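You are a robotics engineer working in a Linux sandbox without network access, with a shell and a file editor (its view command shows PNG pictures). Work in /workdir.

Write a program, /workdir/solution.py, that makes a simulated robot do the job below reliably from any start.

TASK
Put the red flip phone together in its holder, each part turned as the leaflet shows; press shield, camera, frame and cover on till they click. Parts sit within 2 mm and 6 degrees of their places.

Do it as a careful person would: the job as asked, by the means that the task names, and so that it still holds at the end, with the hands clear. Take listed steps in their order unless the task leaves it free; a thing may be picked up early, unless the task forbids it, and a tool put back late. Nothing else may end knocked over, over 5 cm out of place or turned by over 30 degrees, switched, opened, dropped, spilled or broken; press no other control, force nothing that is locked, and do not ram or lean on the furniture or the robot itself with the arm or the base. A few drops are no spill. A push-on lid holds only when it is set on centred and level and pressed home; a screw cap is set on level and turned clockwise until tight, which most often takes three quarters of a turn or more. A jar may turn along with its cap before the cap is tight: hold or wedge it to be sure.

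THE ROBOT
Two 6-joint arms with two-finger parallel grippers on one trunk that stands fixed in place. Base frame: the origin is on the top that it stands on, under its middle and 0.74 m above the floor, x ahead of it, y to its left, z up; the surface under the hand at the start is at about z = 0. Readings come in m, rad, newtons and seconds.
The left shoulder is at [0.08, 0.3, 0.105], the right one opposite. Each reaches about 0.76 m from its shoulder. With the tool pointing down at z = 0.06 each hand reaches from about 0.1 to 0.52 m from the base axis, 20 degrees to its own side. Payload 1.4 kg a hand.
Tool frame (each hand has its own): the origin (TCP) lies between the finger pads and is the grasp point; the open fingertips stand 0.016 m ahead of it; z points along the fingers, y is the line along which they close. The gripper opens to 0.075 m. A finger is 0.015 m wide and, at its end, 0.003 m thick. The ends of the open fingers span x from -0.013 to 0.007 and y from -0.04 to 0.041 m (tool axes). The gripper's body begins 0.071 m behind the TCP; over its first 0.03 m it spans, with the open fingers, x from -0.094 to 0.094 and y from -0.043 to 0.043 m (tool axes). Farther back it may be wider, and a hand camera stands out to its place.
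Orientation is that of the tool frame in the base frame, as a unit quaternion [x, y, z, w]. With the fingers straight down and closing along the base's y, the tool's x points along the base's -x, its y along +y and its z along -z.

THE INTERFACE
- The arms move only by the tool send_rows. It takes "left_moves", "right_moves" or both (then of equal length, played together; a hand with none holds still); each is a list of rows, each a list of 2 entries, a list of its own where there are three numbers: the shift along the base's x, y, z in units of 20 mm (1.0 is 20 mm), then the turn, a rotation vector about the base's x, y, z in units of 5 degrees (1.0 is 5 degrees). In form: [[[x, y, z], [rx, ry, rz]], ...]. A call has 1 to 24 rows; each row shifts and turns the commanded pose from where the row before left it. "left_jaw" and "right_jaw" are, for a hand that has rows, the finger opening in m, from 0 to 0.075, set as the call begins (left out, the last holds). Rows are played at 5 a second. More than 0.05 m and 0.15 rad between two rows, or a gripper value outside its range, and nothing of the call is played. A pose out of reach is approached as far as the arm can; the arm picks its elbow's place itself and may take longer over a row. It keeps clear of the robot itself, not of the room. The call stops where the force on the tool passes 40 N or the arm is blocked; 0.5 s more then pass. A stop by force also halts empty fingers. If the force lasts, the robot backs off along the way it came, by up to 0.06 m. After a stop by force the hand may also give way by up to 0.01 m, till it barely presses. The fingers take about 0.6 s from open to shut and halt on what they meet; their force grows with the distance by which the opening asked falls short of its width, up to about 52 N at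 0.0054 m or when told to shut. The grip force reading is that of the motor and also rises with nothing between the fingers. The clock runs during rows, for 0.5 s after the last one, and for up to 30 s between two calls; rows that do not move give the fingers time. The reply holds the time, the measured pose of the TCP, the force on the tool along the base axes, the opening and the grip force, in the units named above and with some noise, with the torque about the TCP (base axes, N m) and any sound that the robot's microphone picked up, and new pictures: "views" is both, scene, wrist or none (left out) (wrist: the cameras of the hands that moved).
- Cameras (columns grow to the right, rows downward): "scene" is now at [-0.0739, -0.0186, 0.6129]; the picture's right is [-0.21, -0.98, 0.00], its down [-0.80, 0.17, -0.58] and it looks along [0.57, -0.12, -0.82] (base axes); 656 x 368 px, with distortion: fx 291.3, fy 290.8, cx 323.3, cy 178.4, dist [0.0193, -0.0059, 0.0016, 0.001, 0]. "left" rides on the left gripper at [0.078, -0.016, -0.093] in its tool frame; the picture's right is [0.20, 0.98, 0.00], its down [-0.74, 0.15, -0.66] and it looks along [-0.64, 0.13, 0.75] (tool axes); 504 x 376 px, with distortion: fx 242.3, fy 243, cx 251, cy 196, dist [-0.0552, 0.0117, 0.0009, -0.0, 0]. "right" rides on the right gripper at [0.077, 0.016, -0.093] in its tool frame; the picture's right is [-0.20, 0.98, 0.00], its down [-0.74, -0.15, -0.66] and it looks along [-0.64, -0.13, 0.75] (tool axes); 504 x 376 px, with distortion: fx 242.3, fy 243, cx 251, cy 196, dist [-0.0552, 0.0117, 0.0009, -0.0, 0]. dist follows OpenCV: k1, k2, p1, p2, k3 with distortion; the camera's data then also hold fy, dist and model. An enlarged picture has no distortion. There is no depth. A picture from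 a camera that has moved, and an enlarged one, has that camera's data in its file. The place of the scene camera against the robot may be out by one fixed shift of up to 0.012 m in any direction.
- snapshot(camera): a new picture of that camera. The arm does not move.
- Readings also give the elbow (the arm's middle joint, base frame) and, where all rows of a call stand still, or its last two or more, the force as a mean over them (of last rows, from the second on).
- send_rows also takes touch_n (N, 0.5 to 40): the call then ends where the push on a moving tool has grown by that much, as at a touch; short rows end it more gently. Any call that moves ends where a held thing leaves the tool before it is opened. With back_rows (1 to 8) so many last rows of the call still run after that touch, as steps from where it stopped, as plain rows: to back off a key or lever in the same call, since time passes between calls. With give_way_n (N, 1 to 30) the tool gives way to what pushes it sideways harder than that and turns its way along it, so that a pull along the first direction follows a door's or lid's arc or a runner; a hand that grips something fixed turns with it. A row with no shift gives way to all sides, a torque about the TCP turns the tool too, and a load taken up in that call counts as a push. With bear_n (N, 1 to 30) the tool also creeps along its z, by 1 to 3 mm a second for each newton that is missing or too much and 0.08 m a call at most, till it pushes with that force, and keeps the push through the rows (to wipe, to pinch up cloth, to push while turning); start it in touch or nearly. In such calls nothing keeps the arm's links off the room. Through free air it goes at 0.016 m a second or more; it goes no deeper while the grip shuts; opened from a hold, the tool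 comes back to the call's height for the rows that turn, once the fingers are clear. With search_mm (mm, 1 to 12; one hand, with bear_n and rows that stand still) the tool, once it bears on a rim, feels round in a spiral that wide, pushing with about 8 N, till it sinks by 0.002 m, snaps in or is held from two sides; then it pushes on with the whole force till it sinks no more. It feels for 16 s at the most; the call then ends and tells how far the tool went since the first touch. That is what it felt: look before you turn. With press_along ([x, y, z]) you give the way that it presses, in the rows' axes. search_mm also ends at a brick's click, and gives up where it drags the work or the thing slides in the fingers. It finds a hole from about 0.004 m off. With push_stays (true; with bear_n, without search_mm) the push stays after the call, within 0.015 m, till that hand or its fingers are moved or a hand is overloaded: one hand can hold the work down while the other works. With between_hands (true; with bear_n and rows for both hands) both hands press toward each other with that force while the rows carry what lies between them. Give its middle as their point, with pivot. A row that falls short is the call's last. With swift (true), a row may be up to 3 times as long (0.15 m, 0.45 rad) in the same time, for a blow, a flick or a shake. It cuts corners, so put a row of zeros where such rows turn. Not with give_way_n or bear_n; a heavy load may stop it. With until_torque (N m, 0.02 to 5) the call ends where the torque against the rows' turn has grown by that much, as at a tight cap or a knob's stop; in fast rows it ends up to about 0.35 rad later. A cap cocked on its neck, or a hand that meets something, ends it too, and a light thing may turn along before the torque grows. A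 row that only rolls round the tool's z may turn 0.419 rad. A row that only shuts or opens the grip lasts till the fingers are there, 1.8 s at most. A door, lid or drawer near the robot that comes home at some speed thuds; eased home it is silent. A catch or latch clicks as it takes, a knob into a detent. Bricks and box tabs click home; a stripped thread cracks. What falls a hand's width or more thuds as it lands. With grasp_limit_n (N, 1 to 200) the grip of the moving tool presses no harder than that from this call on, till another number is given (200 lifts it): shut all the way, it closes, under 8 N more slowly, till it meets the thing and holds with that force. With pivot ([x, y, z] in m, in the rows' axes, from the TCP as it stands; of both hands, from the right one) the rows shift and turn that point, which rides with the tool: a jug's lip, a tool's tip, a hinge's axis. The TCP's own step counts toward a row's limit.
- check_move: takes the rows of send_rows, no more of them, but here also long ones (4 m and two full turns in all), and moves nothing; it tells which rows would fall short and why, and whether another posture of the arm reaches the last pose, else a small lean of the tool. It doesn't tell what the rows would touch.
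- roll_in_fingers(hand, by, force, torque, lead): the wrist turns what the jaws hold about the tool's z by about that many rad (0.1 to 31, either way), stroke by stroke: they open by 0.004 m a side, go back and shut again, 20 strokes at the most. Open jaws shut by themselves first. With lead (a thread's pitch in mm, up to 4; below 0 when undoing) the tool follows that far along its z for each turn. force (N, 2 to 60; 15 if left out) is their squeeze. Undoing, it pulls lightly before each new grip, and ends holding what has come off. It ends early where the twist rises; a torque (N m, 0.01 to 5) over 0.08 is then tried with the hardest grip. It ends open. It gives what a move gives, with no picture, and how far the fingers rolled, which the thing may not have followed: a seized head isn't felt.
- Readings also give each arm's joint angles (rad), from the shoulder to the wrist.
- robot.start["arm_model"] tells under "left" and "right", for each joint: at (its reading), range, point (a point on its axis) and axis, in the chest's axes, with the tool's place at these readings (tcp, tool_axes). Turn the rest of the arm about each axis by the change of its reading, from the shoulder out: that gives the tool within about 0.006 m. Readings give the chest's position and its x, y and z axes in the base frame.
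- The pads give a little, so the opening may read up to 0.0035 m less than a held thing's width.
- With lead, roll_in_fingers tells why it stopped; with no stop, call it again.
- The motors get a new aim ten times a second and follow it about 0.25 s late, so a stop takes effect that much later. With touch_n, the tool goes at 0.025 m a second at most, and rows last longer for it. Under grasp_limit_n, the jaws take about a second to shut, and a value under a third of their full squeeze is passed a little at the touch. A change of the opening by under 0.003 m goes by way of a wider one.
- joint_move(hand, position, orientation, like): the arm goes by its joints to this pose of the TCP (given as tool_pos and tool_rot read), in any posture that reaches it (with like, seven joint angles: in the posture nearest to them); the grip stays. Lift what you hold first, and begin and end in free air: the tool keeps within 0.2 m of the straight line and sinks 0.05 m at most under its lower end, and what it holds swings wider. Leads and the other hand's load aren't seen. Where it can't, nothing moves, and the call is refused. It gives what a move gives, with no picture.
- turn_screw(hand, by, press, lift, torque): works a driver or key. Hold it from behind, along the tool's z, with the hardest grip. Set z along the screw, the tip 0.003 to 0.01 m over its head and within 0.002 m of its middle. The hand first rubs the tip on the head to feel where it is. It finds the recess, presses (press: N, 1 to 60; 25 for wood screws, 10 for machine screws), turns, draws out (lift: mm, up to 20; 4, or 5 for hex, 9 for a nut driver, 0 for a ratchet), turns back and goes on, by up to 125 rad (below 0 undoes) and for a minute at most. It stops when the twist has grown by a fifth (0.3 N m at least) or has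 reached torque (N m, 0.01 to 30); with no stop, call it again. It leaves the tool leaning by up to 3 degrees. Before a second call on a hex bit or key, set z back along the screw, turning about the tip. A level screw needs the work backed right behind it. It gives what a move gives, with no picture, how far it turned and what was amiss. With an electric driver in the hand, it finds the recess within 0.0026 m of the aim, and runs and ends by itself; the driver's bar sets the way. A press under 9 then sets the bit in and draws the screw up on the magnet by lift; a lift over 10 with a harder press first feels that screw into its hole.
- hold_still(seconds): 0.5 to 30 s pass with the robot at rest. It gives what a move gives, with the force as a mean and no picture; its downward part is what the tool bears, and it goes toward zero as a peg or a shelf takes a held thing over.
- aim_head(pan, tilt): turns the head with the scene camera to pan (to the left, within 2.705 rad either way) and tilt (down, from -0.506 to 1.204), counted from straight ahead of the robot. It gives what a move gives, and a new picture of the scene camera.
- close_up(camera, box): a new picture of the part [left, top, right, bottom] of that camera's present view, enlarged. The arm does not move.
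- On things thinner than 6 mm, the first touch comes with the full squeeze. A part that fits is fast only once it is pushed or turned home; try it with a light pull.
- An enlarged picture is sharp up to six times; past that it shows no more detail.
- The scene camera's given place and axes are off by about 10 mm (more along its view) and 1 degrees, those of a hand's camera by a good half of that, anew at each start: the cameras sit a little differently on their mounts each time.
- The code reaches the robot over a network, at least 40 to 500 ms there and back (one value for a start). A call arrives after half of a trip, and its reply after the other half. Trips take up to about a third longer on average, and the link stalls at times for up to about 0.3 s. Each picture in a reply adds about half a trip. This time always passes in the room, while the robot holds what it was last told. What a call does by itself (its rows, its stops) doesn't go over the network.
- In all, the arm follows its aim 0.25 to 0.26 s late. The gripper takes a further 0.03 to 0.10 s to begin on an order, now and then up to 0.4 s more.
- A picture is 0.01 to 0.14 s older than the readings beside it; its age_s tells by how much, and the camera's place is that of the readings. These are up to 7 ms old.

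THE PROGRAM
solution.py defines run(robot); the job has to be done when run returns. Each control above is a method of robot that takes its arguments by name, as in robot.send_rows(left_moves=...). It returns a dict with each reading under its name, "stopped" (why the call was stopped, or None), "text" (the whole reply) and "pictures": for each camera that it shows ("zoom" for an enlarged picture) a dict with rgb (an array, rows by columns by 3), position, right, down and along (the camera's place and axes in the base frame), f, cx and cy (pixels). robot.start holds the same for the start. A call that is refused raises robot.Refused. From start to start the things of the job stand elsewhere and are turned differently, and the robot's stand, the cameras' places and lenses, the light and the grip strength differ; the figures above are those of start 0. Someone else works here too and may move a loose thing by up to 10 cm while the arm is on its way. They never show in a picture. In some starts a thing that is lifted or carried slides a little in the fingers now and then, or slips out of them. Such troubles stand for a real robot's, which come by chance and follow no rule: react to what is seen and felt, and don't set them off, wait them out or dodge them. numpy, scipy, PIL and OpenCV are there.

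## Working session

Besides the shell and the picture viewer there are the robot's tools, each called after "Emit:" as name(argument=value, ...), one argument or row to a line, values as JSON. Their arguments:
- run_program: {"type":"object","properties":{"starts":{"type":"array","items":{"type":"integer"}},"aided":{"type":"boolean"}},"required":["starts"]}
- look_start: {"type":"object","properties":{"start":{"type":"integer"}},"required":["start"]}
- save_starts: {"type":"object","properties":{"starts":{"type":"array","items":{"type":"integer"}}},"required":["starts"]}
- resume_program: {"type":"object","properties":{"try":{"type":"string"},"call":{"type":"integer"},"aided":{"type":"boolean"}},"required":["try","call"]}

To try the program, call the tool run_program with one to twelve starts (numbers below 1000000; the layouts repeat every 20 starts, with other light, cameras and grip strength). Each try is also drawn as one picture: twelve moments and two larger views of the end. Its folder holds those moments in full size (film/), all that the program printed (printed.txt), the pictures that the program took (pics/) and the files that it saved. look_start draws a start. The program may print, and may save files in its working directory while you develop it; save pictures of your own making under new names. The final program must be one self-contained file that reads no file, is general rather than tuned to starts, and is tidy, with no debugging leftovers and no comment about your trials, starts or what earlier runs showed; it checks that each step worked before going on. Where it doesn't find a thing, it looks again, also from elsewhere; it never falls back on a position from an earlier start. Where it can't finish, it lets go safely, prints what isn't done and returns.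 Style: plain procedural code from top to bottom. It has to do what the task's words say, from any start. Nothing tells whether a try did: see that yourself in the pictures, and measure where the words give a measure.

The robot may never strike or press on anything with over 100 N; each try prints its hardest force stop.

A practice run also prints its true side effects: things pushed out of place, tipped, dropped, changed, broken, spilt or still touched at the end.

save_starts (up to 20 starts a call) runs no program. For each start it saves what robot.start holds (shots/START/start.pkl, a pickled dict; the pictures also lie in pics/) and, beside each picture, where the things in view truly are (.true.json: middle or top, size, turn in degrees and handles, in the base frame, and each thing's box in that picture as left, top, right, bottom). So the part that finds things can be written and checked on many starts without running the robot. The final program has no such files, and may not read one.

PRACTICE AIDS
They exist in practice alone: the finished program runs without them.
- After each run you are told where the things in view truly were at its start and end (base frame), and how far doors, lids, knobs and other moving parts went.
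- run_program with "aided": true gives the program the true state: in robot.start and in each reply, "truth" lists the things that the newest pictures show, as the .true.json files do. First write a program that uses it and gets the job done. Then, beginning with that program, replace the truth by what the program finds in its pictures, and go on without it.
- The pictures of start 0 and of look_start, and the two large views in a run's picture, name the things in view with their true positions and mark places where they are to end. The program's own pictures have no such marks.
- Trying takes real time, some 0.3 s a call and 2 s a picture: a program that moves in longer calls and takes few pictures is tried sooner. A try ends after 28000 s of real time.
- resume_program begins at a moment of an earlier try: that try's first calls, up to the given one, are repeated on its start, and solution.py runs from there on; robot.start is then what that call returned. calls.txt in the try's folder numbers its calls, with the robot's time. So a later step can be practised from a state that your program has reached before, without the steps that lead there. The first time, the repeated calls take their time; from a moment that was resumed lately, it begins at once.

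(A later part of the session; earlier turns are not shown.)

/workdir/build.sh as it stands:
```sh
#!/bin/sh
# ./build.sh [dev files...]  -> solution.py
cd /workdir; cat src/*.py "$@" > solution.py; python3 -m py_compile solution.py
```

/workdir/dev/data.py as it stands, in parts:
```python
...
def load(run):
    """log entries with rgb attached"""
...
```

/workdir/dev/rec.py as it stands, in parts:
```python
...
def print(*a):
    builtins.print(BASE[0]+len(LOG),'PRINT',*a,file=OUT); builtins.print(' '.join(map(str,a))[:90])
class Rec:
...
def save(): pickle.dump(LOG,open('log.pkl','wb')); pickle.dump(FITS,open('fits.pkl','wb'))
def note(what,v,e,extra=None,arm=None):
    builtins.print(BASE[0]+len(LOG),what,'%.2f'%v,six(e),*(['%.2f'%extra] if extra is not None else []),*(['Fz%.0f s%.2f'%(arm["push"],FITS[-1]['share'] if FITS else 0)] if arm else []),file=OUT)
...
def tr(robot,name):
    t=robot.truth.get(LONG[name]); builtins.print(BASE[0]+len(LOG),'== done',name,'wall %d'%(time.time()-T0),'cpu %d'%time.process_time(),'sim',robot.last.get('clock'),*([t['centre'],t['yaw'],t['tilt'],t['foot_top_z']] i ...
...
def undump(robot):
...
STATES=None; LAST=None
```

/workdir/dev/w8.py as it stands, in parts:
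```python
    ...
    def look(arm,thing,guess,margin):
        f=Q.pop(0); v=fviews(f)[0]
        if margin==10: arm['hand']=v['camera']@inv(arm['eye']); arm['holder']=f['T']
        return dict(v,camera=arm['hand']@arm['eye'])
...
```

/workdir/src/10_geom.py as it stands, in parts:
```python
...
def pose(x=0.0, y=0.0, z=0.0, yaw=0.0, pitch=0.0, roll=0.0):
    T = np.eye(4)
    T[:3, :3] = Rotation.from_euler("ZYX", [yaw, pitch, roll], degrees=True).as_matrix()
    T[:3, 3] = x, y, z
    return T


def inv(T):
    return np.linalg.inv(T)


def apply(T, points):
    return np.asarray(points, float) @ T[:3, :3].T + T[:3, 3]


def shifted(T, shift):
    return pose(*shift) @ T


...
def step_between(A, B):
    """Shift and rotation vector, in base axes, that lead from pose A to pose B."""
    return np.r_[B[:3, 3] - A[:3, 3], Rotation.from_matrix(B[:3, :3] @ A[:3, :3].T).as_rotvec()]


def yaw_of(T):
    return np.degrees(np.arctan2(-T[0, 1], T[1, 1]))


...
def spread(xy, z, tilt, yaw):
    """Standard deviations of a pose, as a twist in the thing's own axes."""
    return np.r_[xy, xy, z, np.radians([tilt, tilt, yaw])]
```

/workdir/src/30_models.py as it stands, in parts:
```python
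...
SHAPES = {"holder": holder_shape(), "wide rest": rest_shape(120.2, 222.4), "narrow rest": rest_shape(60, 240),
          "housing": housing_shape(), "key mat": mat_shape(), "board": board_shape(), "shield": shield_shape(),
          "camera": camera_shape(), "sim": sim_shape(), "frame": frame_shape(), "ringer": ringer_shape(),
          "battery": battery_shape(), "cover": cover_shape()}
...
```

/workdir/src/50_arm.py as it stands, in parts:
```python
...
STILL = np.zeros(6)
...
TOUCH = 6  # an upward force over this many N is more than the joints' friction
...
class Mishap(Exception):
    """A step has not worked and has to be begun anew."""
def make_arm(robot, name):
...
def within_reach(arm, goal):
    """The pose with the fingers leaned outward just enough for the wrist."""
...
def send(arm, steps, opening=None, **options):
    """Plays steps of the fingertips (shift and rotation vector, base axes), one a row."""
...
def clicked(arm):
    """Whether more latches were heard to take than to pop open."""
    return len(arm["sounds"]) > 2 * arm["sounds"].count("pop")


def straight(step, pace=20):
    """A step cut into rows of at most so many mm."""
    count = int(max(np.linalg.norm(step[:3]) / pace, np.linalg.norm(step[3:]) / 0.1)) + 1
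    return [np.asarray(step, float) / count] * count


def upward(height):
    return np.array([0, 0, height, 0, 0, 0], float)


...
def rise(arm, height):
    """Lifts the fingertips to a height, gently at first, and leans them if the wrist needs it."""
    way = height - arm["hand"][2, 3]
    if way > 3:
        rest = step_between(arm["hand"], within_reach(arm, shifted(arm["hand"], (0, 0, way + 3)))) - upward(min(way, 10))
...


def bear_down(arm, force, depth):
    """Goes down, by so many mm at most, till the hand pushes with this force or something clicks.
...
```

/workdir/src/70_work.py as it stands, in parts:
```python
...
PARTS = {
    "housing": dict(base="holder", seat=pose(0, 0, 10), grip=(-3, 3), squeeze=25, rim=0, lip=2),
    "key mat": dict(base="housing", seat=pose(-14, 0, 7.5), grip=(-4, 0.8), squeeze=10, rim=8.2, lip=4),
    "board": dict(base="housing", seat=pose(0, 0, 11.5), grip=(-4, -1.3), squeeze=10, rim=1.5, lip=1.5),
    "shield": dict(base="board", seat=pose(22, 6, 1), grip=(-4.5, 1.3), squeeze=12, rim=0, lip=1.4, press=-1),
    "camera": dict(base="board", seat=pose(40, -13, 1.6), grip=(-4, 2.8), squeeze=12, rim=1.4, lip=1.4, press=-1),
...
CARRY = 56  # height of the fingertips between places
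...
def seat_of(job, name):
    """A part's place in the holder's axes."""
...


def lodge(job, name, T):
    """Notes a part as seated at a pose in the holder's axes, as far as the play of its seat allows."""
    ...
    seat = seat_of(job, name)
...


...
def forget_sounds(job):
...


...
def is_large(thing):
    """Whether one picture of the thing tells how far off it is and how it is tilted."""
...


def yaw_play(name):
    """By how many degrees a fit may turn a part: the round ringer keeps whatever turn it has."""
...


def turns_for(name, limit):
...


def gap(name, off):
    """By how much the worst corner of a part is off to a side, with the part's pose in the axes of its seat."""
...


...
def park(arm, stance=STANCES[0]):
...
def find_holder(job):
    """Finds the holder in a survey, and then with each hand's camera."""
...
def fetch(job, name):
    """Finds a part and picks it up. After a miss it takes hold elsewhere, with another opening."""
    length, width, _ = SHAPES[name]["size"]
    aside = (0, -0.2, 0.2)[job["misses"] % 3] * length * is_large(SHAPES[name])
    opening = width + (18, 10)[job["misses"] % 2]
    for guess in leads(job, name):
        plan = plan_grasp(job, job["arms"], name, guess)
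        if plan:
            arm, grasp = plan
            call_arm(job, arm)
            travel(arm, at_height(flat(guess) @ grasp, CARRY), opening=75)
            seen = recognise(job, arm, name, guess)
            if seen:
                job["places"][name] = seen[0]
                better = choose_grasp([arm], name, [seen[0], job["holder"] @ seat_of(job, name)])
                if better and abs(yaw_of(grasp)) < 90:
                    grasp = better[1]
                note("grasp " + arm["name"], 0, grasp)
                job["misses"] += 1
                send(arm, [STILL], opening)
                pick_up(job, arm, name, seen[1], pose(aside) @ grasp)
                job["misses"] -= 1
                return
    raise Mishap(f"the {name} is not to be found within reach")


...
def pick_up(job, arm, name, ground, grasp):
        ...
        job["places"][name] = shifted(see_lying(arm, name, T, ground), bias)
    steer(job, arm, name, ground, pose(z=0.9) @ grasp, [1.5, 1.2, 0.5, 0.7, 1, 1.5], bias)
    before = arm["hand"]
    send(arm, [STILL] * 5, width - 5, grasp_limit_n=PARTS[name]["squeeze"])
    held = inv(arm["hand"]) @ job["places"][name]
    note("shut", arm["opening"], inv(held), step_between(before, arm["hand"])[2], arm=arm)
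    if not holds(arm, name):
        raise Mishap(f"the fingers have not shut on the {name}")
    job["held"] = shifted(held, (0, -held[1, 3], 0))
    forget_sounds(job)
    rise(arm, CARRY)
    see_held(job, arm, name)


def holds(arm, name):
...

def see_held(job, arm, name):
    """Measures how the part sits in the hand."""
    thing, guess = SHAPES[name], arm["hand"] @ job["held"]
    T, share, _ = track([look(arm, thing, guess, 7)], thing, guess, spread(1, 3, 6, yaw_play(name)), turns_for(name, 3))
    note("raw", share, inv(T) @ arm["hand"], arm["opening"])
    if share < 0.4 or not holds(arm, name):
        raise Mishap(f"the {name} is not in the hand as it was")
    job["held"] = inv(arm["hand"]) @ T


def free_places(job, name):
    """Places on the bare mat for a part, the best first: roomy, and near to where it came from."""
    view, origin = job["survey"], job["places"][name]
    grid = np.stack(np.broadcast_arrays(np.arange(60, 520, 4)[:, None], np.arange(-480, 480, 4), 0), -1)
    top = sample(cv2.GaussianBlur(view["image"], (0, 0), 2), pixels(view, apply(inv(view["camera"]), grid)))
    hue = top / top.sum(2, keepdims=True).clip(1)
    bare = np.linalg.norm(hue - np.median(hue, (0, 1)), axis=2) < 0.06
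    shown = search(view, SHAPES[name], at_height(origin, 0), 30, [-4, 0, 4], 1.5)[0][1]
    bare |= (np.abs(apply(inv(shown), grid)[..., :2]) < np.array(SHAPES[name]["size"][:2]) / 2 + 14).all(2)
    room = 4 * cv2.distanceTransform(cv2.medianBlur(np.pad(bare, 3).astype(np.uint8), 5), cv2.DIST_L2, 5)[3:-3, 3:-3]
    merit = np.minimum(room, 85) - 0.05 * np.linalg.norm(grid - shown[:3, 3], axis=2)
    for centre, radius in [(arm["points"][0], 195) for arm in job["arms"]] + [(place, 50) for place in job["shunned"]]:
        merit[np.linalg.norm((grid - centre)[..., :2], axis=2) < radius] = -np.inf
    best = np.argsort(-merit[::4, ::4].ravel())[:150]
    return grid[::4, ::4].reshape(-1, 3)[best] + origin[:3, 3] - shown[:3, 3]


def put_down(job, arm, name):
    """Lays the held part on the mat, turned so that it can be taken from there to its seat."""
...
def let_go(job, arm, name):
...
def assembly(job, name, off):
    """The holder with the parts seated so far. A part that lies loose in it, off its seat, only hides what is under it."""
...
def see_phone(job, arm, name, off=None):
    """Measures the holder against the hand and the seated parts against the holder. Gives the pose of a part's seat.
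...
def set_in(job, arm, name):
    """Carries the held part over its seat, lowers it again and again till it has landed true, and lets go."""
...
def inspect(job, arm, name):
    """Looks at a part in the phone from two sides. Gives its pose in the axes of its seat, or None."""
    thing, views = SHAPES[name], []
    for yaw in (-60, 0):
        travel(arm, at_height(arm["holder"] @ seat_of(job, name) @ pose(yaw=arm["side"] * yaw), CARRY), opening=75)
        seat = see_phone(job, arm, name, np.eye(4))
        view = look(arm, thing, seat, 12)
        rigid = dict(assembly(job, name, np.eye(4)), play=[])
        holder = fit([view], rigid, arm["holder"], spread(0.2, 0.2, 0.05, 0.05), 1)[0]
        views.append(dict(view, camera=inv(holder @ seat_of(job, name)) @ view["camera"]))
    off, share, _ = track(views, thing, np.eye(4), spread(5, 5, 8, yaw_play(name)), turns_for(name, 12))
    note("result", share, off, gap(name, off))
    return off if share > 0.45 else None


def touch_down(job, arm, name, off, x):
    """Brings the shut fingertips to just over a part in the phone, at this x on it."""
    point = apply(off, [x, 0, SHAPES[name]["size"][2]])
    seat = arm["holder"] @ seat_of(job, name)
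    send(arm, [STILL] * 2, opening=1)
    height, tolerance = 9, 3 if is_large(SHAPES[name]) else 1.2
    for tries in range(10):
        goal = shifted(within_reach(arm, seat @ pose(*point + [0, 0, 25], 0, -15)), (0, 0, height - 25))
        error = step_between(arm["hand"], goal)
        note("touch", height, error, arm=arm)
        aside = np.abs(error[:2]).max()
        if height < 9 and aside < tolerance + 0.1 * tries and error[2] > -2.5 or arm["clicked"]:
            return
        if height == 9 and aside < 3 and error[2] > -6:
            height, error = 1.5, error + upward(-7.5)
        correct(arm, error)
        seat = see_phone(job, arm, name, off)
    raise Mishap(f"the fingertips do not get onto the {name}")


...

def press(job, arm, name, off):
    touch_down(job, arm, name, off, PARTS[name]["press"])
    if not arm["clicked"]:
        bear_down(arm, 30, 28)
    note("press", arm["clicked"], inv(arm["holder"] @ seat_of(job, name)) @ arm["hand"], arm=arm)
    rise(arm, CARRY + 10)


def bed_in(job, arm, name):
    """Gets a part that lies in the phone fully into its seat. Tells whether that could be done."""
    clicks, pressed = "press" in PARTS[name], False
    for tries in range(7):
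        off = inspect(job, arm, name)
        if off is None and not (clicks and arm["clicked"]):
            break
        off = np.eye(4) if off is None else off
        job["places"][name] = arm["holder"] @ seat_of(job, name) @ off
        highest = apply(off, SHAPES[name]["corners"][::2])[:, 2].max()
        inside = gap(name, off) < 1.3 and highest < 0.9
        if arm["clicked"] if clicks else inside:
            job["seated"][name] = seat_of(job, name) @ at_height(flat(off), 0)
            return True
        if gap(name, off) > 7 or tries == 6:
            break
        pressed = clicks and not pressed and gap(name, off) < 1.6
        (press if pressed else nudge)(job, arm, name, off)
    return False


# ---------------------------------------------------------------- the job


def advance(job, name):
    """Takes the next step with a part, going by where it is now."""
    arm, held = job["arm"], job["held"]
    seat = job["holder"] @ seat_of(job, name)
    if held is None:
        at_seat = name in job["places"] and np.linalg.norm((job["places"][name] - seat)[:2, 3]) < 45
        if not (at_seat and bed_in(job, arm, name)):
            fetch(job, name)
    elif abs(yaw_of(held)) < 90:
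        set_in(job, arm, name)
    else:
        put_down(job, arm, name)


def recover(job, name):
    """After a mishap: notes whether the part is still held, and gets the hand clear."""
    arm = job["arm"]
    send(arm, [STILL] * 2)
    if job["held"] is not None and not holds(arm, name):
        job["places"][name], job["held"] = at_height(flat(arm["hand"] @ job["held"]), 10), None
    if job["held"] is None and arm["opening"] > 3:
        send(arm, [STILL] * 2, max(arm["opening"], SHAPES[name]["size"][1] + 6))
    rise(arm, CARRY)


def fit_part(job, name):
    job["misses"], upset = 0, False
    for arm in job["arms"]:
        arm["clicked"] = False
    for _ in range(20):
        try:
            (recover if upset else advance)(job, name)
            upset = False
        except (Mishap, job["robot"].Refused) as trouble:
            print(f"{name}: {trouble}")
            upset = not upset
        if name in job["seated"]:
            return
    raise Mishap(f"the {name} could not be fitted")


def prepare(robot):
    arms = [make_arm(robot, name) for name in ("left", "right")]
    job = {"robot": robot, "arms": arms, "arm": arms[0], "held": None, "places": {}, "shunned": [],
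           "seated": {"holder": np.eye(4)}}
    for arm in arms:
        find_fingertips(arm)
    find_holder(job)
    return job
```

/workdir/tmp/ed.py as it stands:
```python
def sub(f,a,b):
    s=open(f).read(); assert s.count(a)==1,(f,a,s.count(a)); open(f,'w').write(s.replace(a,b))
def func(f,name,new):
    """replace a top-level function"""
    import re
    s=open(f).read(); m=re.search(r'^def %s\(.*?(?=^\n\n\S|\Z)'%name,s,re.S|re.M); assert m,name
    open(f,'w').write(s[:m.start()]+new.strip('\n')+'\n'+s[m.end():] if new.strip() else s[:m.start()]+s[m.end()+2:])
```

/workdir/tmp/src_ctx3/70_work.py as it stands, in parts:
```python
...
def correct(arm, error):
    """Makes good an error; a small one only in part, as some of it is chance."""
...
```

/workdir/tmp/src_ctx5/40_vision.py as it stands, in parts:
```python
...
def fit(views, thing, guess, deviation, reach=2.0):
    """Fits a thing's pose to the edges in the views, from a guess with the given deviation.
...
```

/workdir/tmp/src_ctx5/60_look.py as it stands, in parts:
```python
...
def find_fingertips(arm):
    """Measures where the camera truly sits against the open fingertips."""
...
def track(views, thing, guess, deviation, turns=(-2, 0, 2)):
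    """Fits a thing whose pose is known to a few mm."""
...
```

View /workdir/tmp/a.png

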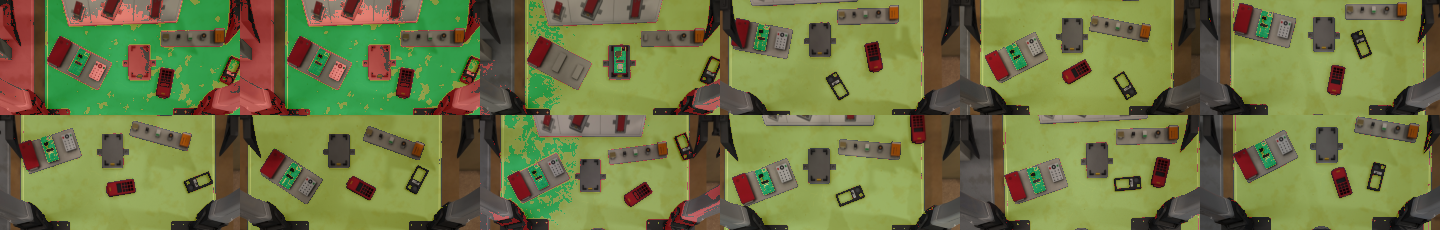

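```bash
cd /workdir && python3 - <<'E'
import pickle,glob
R={}
for run in glob.glob('runs/02[0-3]_*'):
    try: L=pickle.load(open(run+'/log.pkl','rb'))
    except Exception: continue
    for i,d in enumerate(L):
        if 'snap' in (d.get('heard') or ''):
            a='left' if 'left_moves' in d['args'] else 'right'; p=[x for x in L[:i] if a+'_ft_force' in x][-1]
            R.setdefault(d['tag'],[]).append('%.0f>%.0f'%(p[a+'_ft_force'][2],d[a+'_ft_force'][2]))
for k in R: print(k,' '.join(R[k]))
E
python3 - <<'E'
import sys; sys.path.insert(0,'/workdir/tmp')
from ed import *
f='src/70_work.py'
sub(f,'''    hue = top / top.sum(2, keepdims=True).clip(1)
    bare = np.linalg.norm(hue - np.median(hue, (0, 1)), axis=2) < 0.06
''','''    blueness = (top[..., 2] - top[..., 0]) / top.sum(2).clip(1)
    bare = blueness > np.percentile(blueness, [25, 85]).mean()
''')
sub(f,'''    opening = width + (18, 10)[job["misses"] % 2]
''','')
sub(f,'''                job["misses"] += 1
                send(arm, [STILL], opening)
''','''                send(arm, [STILL], width + ((18, 10) if is_large(seen[1]) else (10, 6))[job["misses"] % 2])
                job["misses"] += 1
''')
sub(f,'''        rigid = dict(assembly(job, name, np.eye(4)), play=[])
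        holder = fit([view], rigid, arm["holder"],''','''        holder = fit([view], assembly(job, name, np.eye(4)), arm["holder"],''')
func(f,'touch_down','''
def touch_down(job, arm, name, off, x, opening=1):
    """Brings the fingertips to just over a part in the phone, at this x on it."""
    point = apply(off, [x, 0, SHAPES[name]["size"][2]])
    seat = arm["holder"] @ seat_of(job, name)
    send(arm, [STILL] * 2, opening)
    height, tolerance = 9, 2.5 if is_large(SHAPES[name]) else 1.2
    for tries in range(12):
        goal = shifted(within_reach(arm, seat @ pose(*point + [0, 0, 25], 0, -15)), (0, 0, height - 25))
        error = step_between(arm["hand"], goal)
        note("touch", height, error, arm=arm)
        aside = np.abs(error[:2]).max()
        if height < 9 and aside < tolerance + 0.1 * tries and (error[2] > -2.5 or arm["push"] > TOUCH):
            return
        if height == 9 and aside < 3 and error[2] > -6:
            height, error = 1.5, error + upward(-7.5)
        correct(arm, error)
        seat = see_phone(job, arm, name, off)
    raise Mishap(f"the fingertips do not get onto the {name}")
''')
func(f,'nudge','''
def nudge(job, arm, name, off, lead):
    """Slides a part that has caught on a rim toward its seat, with a light touch on its worse end.

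    The soft arm has to be led by some mm more than the part is to move. The frame is touched astride its window.
    """
    ends = np.array([[-0.2, 0, 0], [0.2, 0, 0]]) * SHAPES[name]["size"][0] * is_large(SHAPES[name])
    ways = ends - apply(off, ends)
    worse = np.argmax(np.abs(ways[:, 1]))
    touch_down(job, arm, name, off, ends[worse, 0], 39 if name == "frame" else 1)
    way = ways[worse, :2] + lead * np.clip(2 * ways[worse, :2], -1, 1)
    note("nudge", 0, np.r_[way, 0, 0, 0, 0], arm=arm)
    before = arm["hand"]  # note
    send(arm, [STILL] * 4 + straight(np.r_[arm["holder"][:3, :2] @ way, 0, 0, 0], 1.5), bear_n=3, press_along=[0, 0, -1])
    note("slid", 0, step_between(before, arm["hand"]), arm=arm)
    rise(arm, CARRY)
''')
func(f,'press','''
def press(job, arm, name, off):
    """Presses a part till it clicks; a long one on after that, so that it is down at both ends."""
    touch_down(job, arm, name, off, PARTS[name]["press"])
    bear_down(arm, 12 if clicked(arm) else 24, 28)
    if is_large(SHAPES[name]):
        bear_down(arm, 27, 24)
    note("press", clicked(arm), inv(arm["holder"] @ seat_of(job, name)) @ arm["hand"], arm=arm)
    rise(arm, CARRY + 10)
''')
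func(f,'bed_in','''
def bed_in(job, arm, name):
    """Gets a part that lies in the phone fully into its seat. Tells whether that could be done.

    A click may go unheard, so a part also counts as latched if it stays down after a full press.
    """
    part, thing = PARTS[name], SHAPES[name]
    nudges, pressed = 0, False
    while (off := inspect(job, arm, name)) is not None:
        job["places"][name] = arm["holder"] @ seat_of(job, name) @ off
        highest = apply(off, thing["corners"][::2])[:, 2].max()
        near = gap(name, off) < (2.5 if is_large(thing) else 1.6)
        down = near and -1.2 < highest < np.clip(0.6 * part["lip"], 1.1, 1.7) + 0.08 * nudges
        if "press" in part:
            down &= off[2, 3] < 0.6 + 0.25 * clicked(arm) and (pressed or clicked(arm) and not is_large(thing))
        if down:
            lodge(job, name, seat_of(job, name) @ off)
            return True
        pressed = "press" in part and near and not pressed
        if pressed:
            press(job, arm, name, off)
        elif gap(name, off) < 7 and nudges < 4:
            nudge(job, arm, name, off, 6 + 2.5 * nudges)
            nudges += 1
        else:
            break
    return False


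def press_again(job, arm, name):
    """After a pop, presses the latched parts anew that lie open beside or under the part just fitted."""
    for other, part in PARTS.items():
        if other == name:
            break
        if "press" in part and name != "cover" and PARTS[name]["base"] in (other, part["base"]):
            forget_sounds(job)
            press(job, arm, other, np.eye(4))
    forget_sounds(job)
    job["popped"] = False
''')
sub(f,'''    if held is None:
        at_seat''','''    if name in job["seated"]:
        press_again(job, arm, name)
    elif held is None:
        at_seat''')
sub(f,'max(arm["opening"], SHAPES[name]["size"][1] + 6))','max(arm["opening"], SHAPES[name]["size"][1]) + 6)')
func(f,'fit_part','''
def fit_part(job, name):
    job["misses"], upset = 0, False
    for _ in range(24):
        try:
            (recover if upset else advance)(job, name)
            upset = False
        except (Mishap, job["robot"].Refused) as trouble:
            print(f"{name}: {trouble}")
            upset = not upset
        if name in job["seated"] and not upset:
            forget_sounds(job)
            if not job["popped"]:
                return
    raise Mishap(f"the {name} could not be fitted")
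''')
sub(f,'''"shunned": [],
''','''"shunned": [], "popped": False,
''')
E
sed -n '/^def advance/,$p' src/70_work.py | head -40; python3 --version
```

```text
shield 1>5 2>5 2>4 -2>5 2>5 3>7 2>5 2>2 2>6 2>10 1>2 2>4
camera 6>2 4>12 1>5 2>5 4>14 2>2 4>1 2>12 0>4 1>4
frame 2>4 2>9 8>8 2>6 -1>5 10>7 4>7 1>11
cover 5>7 2>6 3>4 4>10 3>8
battery 2>8
ringer 5>10
def advance(job, name):
    """Takes the next step with a part, going by where it is now."""
    arm, held = job["arm"], job["held"]
    seat = job["holder"] @ seat_of(job, name)
    if name in job["seated"]:
        press_again(job, arm, name)
    elif held is None:
        at_seat = name in job["places"] and np.linalg.norm((job["places"][name] - seat)[:2, 3]) < 45
        if not (at_seat and bed_in(job, arm, name)):
            fetch(job, name)
    elif abs(yaw_of(held)) < 90:
        set_in(job, arm, name)
    else:
        put_down(job, arm, name)


def recover(job, name):
    """After a mishap: notes whether the part is still held, and gets the hand clear."""
    arm = job["arm"]
    send(arm, [STILL] * 2)
    if job["held"] is not None and not holds(arm, name):
        job["places"][name], job["held"] = at_height(flat(arm["hand"] @ job["held"]), 10), None
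    if job["held"] is None and arm["opening"] > 3:
        send(arm, [STILL] * 2, max(arm["opening"], SHAPES[name]["size"][1]) + 6)
    rise(arm, CARRY)


def fit_part(job, name):
    job["misses"], upset = 0, False
    for _ in range(24):
        try:
            (recover if upset else advance)(job, name)
            upset = False
        except (Mishap, job["robot"].Refused) as trouble:
            print(f"{name}: {trouble}")
            upset = not upset
        if name in job["seated"] and not upset:
            forget_sounds(job)
            if not job["popped"]:
                return
Python 3.13.15
```

```bash
cd /workdir && python3 - <<'E'
import sys; sys.path.insert(0,'/workdir/tmp')
from ed import *
f='src/70_work.py'
sub(f,'bear_down(arm, 12 if clicked(arm) else 24, 28)','bear_down(arm, 10 if clicked(arm) else 20, 28)')
sub(f,'bear_down(arm, 27, 24)','bear_down(arm, 24, 24)')
func(f,'see_held','''
def see_held(job, arm, name):
    """Measures how the part sits in the hand. It may have slid or swung in the fingers."""
    thing = SHAPES[name]
    for margin, swings in ((7, [0]), (22, [0, -15, 15, -30, 30])):
        if not holds(arm, name):
            break
        view = look(arm, thing, arm["hand"] @ job["held"], margin)
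        T, share, _ = max((track([view], thing, arm["hand"] @ pose(pitch=swing) @ job["held"], spread(2, 3, 6, yaw_play(name)),
                                 turns_for(name, 3)) for swing in swings), key=lambda result: result[1])
        note("raw", share, inv(T) @ arm["hand"], arm["opening"])
        if share > (0.55 if len(swings) == 1 else 0.4):
            job["held"] = inv(arm["hand"]) @ T
            return
    raise Mishap(f"the {name} is not in the hand as it was")
''')
sub(f,'''    elif abs(yaw_of(held)) < 90:
        set_in(job, arm, name)
''','''    elif abs(yaw_of(held)) < 90 and job["offers"] < 3:
        job["offers"] += 1
        set_in(job, arm, name)
''')
sub(f,'''    job["held"] = shifted(held, (0, -held[1, 3], 0))
''','''    job["held"], job["offers"] = shifted(held, (0, -held[1, 3], 0)), 0
''')
func(f,'prepare','''
def make_job(robot):
    """What is known of the work.

    places: where loose parts lie. seated: poses in the holder's axes. held: the held part's pose in the hand's axes.
    misses: failed grasps at the present part. offers: tries to set it in since it was grasped.
    """
    arms = [make_arm(robot, name) for name in ("left", "right")]
    return {"robot": robot, "arms": arms, "arm": arms[0], "places": {}, "seated": {"holder": np.eye(4)}, "held": None,
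            "misses": 0, "offers": 0, "shunned": [], "popped": False}


def prepare(job):
    for _ in range(3):
        try:
            for arm in job["arms"]:
                find_fingertips(arm)
            return find_holder(job)
        except (Mishap, job["robot"].Refused) as trouble:
            print(trouble)
    raise Mishap("the work place could not be made out")


def clear_hands(job, name):
    """Lays down what is still held, and takes both hands out of the way."""
    for attempt in range(4):
        try:
            if job["held"] is not None and attempt < 2:
                put_down(job, job["arm"], name)
            elif job["held"] is not None:
                bear_down(job["arm"], TOUCH + 2, 70)
                let_go(job, job["arm"], name)
            for arm in job["arms"]:
                park(arm)
            return
        except (Mishap, job["robot"].Refused) as trouble:
            print(trouble)


def run(robot):
    job, name = make_job(robot), None
    try:
        prepare(job)
        for name in PARTS:
            fit_part(job, name)
    except (Mishap, robot.Refused) as trouble:
        print(trouble)
    clear_hands(job, name)
    undone = [name for name in PARTS if name not in job["seated"]]
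    print("Not fitted: " + ", ".join(undone) if undone else "The phone is put together.")
''')
E
cat > dev/e9.py <<'E'
_run,_fit_part,_make_job,_prepare=run,fit_part,make_job,prepare
def fit_part(job,name):
    if name in job['seated'] or LAST in job['seated']: return
    TAG[0]=name; _fit_part(job,name); tr(job['robot'],name); save()
def make_job(robot): return _make_job(robot) if STATES is None else undump(robot)
def prepare(job):
    if STATES is None: _prepare(job)
def run(robot):
    try: _run(Rec(robot))
    except Exception: print('FAILED by exception in',TAG[0]); traceback.print_exc(file=OUT)
    save()
E
cat > dev/lint.py <<'E'
import ast,sys,builtins,symtable
src=open(sys.argv[1]).read(); top=symtable.symtable(src,'s','exec'); G={s.get_name() for s in top.get_symbols() if s.is_assigned() or s.is_imported() or s.is_namespace()}; used=set()
def walk(t):
    for s in t.get_symbols():
        if s.is_global() and s.is_referenced():
            used.add(s.get_name())
            if s.get_name() not in G and not hasattr(builtins,s.get_name()): print('undefined',s.get_name(),'in',t.get_name())
    if t.get_type()=='function':
        free={n for c in t.get_children() for n in c.get_frees()} if t.get_children() else set()
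        for s in t.get_symbols():
            if s.is_local() and not s.is_referenced() and s.get_name() not in free and s.get_name()[0] not in '_.': print('unused local',s.get_name(),'in',t.get_name())
    for c in t.get_children(): walk(c)
walk(top); print('unused globals',G-used); print('long lines',[i+1 for i,l in enumerate(src.split('\n')) if len(l)>125])
E
cat > final.sh <<'E'
#!/bin/sh
cat src/*.py | grep -v -E '^\s*note\(|# note$' | sed -e :a -e '/^\n*$/{$d;N;ba' -e '}' > ${1:-solution.py}
E
chmod +x final.sh; ./final.sh tmp/final.py; python3 dev/lint.py tmp/final.py; cd dev; python3 w8.py 2>&1 | cut -c1-150 | sed 's/\[[^]]*\] ->//' 
```

```text
unused local z in line
unused local tone in line
unused local side in line
unused local dx in line
unused local dy in line
unused local z in outline
unused local tone in outline
unused local side in outline
unused local step in outline
unused local x in circle
unused local y in circle
unused local radius in circle
unused local z in circle
unused local tone in circle
unused local side in circle
unused local length in make_thing
unused local width in make_thing
unused local height in make_thing
unused local layer in fit
unused local side in look
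unused local left in survey
unused local top in survey
unused local height in spot
unused local turns in spot
unused local guess in sight
unused local turns in sight
unused local deviation in track
unused local job in waiting
unused local T in look_around
unused local before in pick_up
unused globals {'run'}
long lines [234, 1062]
30 857 frame  0.63 [3.74 0.21 1.04 | -0.08 0.72 0.07] hous [ 0.59  0.57 -0.06]
30 884 frame  0.63 [3.83 0.57 1.21 | -0.49 1.07 -0.47] hous [ 0.6   0.6  -0.07]
30 901 frame  0.63 [3.95 0.37 1.09 | -0.12 0.77 -0.60] hous [ 0.6   0.53 -0.09]
30 926 frame  0.67 [4.02 0.87 1.15 | -0.83 1.04 -1.00] hous [ 0.6   0.6  -0.11]
30 939 frame  0.66 [4.08 0.54 1.08 | -0.44 0.89 -1.16] hous [ 0.6   0.55 -0.06]
30 1075 frame  0.67 [4.28 -0.02 1.84 | 0.27 -0.29 0.50] hous [ 0.14 -0.6   0.04]
30 1097 frame  0.70 [4.70 -0.22 1.76 | 0.23 -0.25 0.62] hous [ 0.13 -0.6  -0.01]
30 1132 frame  0.71 [5.39 -0.56 1.75 | 0.35 -0.24 0.65] hous [ 0.14 -0.6  -0.02]
30 1145 frame  0.70 [4.32 0.16 1.74 | 0.33 -0.31 0.70] hous [ 0.14 -0.6   0.  ]
30 1223 frame  0.70 [-0.02 0.20 -0.16 | 0.37 -0.03 -0.27] hous [ 0.6   0.03 -0.02]
30 1416 cover  0.98 [-0.44 0.10 -0.08 | -0.29 -0.36 -0.07] hous [ 0.18 -0.14 -0.77]
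30 1438 cover  0.94 [0.08 0.05 -0.15 | -0.43 -0.10 -0.13] hous [ 0.47 -0.5  -0.3 ]
t9 407 frame  0.67 [-0.04 -0.11 -0.12 | -0.17 -0.07 -0.71] hous [0.   0.06 0.59]
t9 432 frame  0.60 [0.00 -0.06 -0.05 | 0.01 0.11 -0.58] hous [ 0.6   0.6  -0.03]
t9 445 frame  0.69 [-0.95 0.02 -0.00 | -0.32 0.21 -0.13] hous [ 0.6  -0.3  -0.65]
t9 470 frame  0.67 [0.11 0.03 -0.17 | -0.16 -0.02 0.09] hous [ 0.55  0.46 -0.77]
t9 594 frame  0.65 [0.05 -0.22 0.47 | -0.32 0.67 0.30] hous [0.45 0.52 0.41]
28 459 frame  0.73 [0.01 -0.03 0.01 | 0.03 -0.04 0.31] hous [-0.18 -0.02  0.77]
28 482 frame  0.65 [0.05 -0.00 0.11 | 0.24 -0.23 0.22] hous [0.51 0.57 0.44]
28 553 frame  0.61 [0.96 -0.06 0.27 | 0.06 -0.33 0.22] hous [0.56 0.57 0.44]
28 566 frame  0.75 [-0.04 -0.03 0.09 | 0.17 -0.00 0.27] hous [0.46 0.52 0.44]
28 625 frame  0.73 [0.04 -0.03 -0.11 | 0.25 -0.15 0.15] hous [0.51 0.   0.26]
28 649 frame  0.74 [0.04 -0.08 -0.13 | 0.29 -0.05 0.26] hous [ 0.59 -0.46  0.23]
24 518 frame  0.67 [0.11 -0.20 1.07 | 0.08 0.24 0.30] hous [-0.23 -0.18  0.12]
39 528 frame  0.65 [-0.04 -0.09 0.01 | -0.24 0.17 -0.24] hous [-0.3   0.6   0.05]
```

```bash
cd /workdir && sed -i 's/^    before = arm\["hand"\]$/    before = arm["hand"]  # note/' src/70_work.py
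./build.sh dev/rec.py dev/e9.py && python3 dev/lint.py solution.py | grep -v "unused local" | cut -c1-200
```

```text
unused globals {'THINGS'}
long lines [234, 1073, 1405, 1415, 1425, 1432, 1438, 1439, 1441, 1450, 1452]
```

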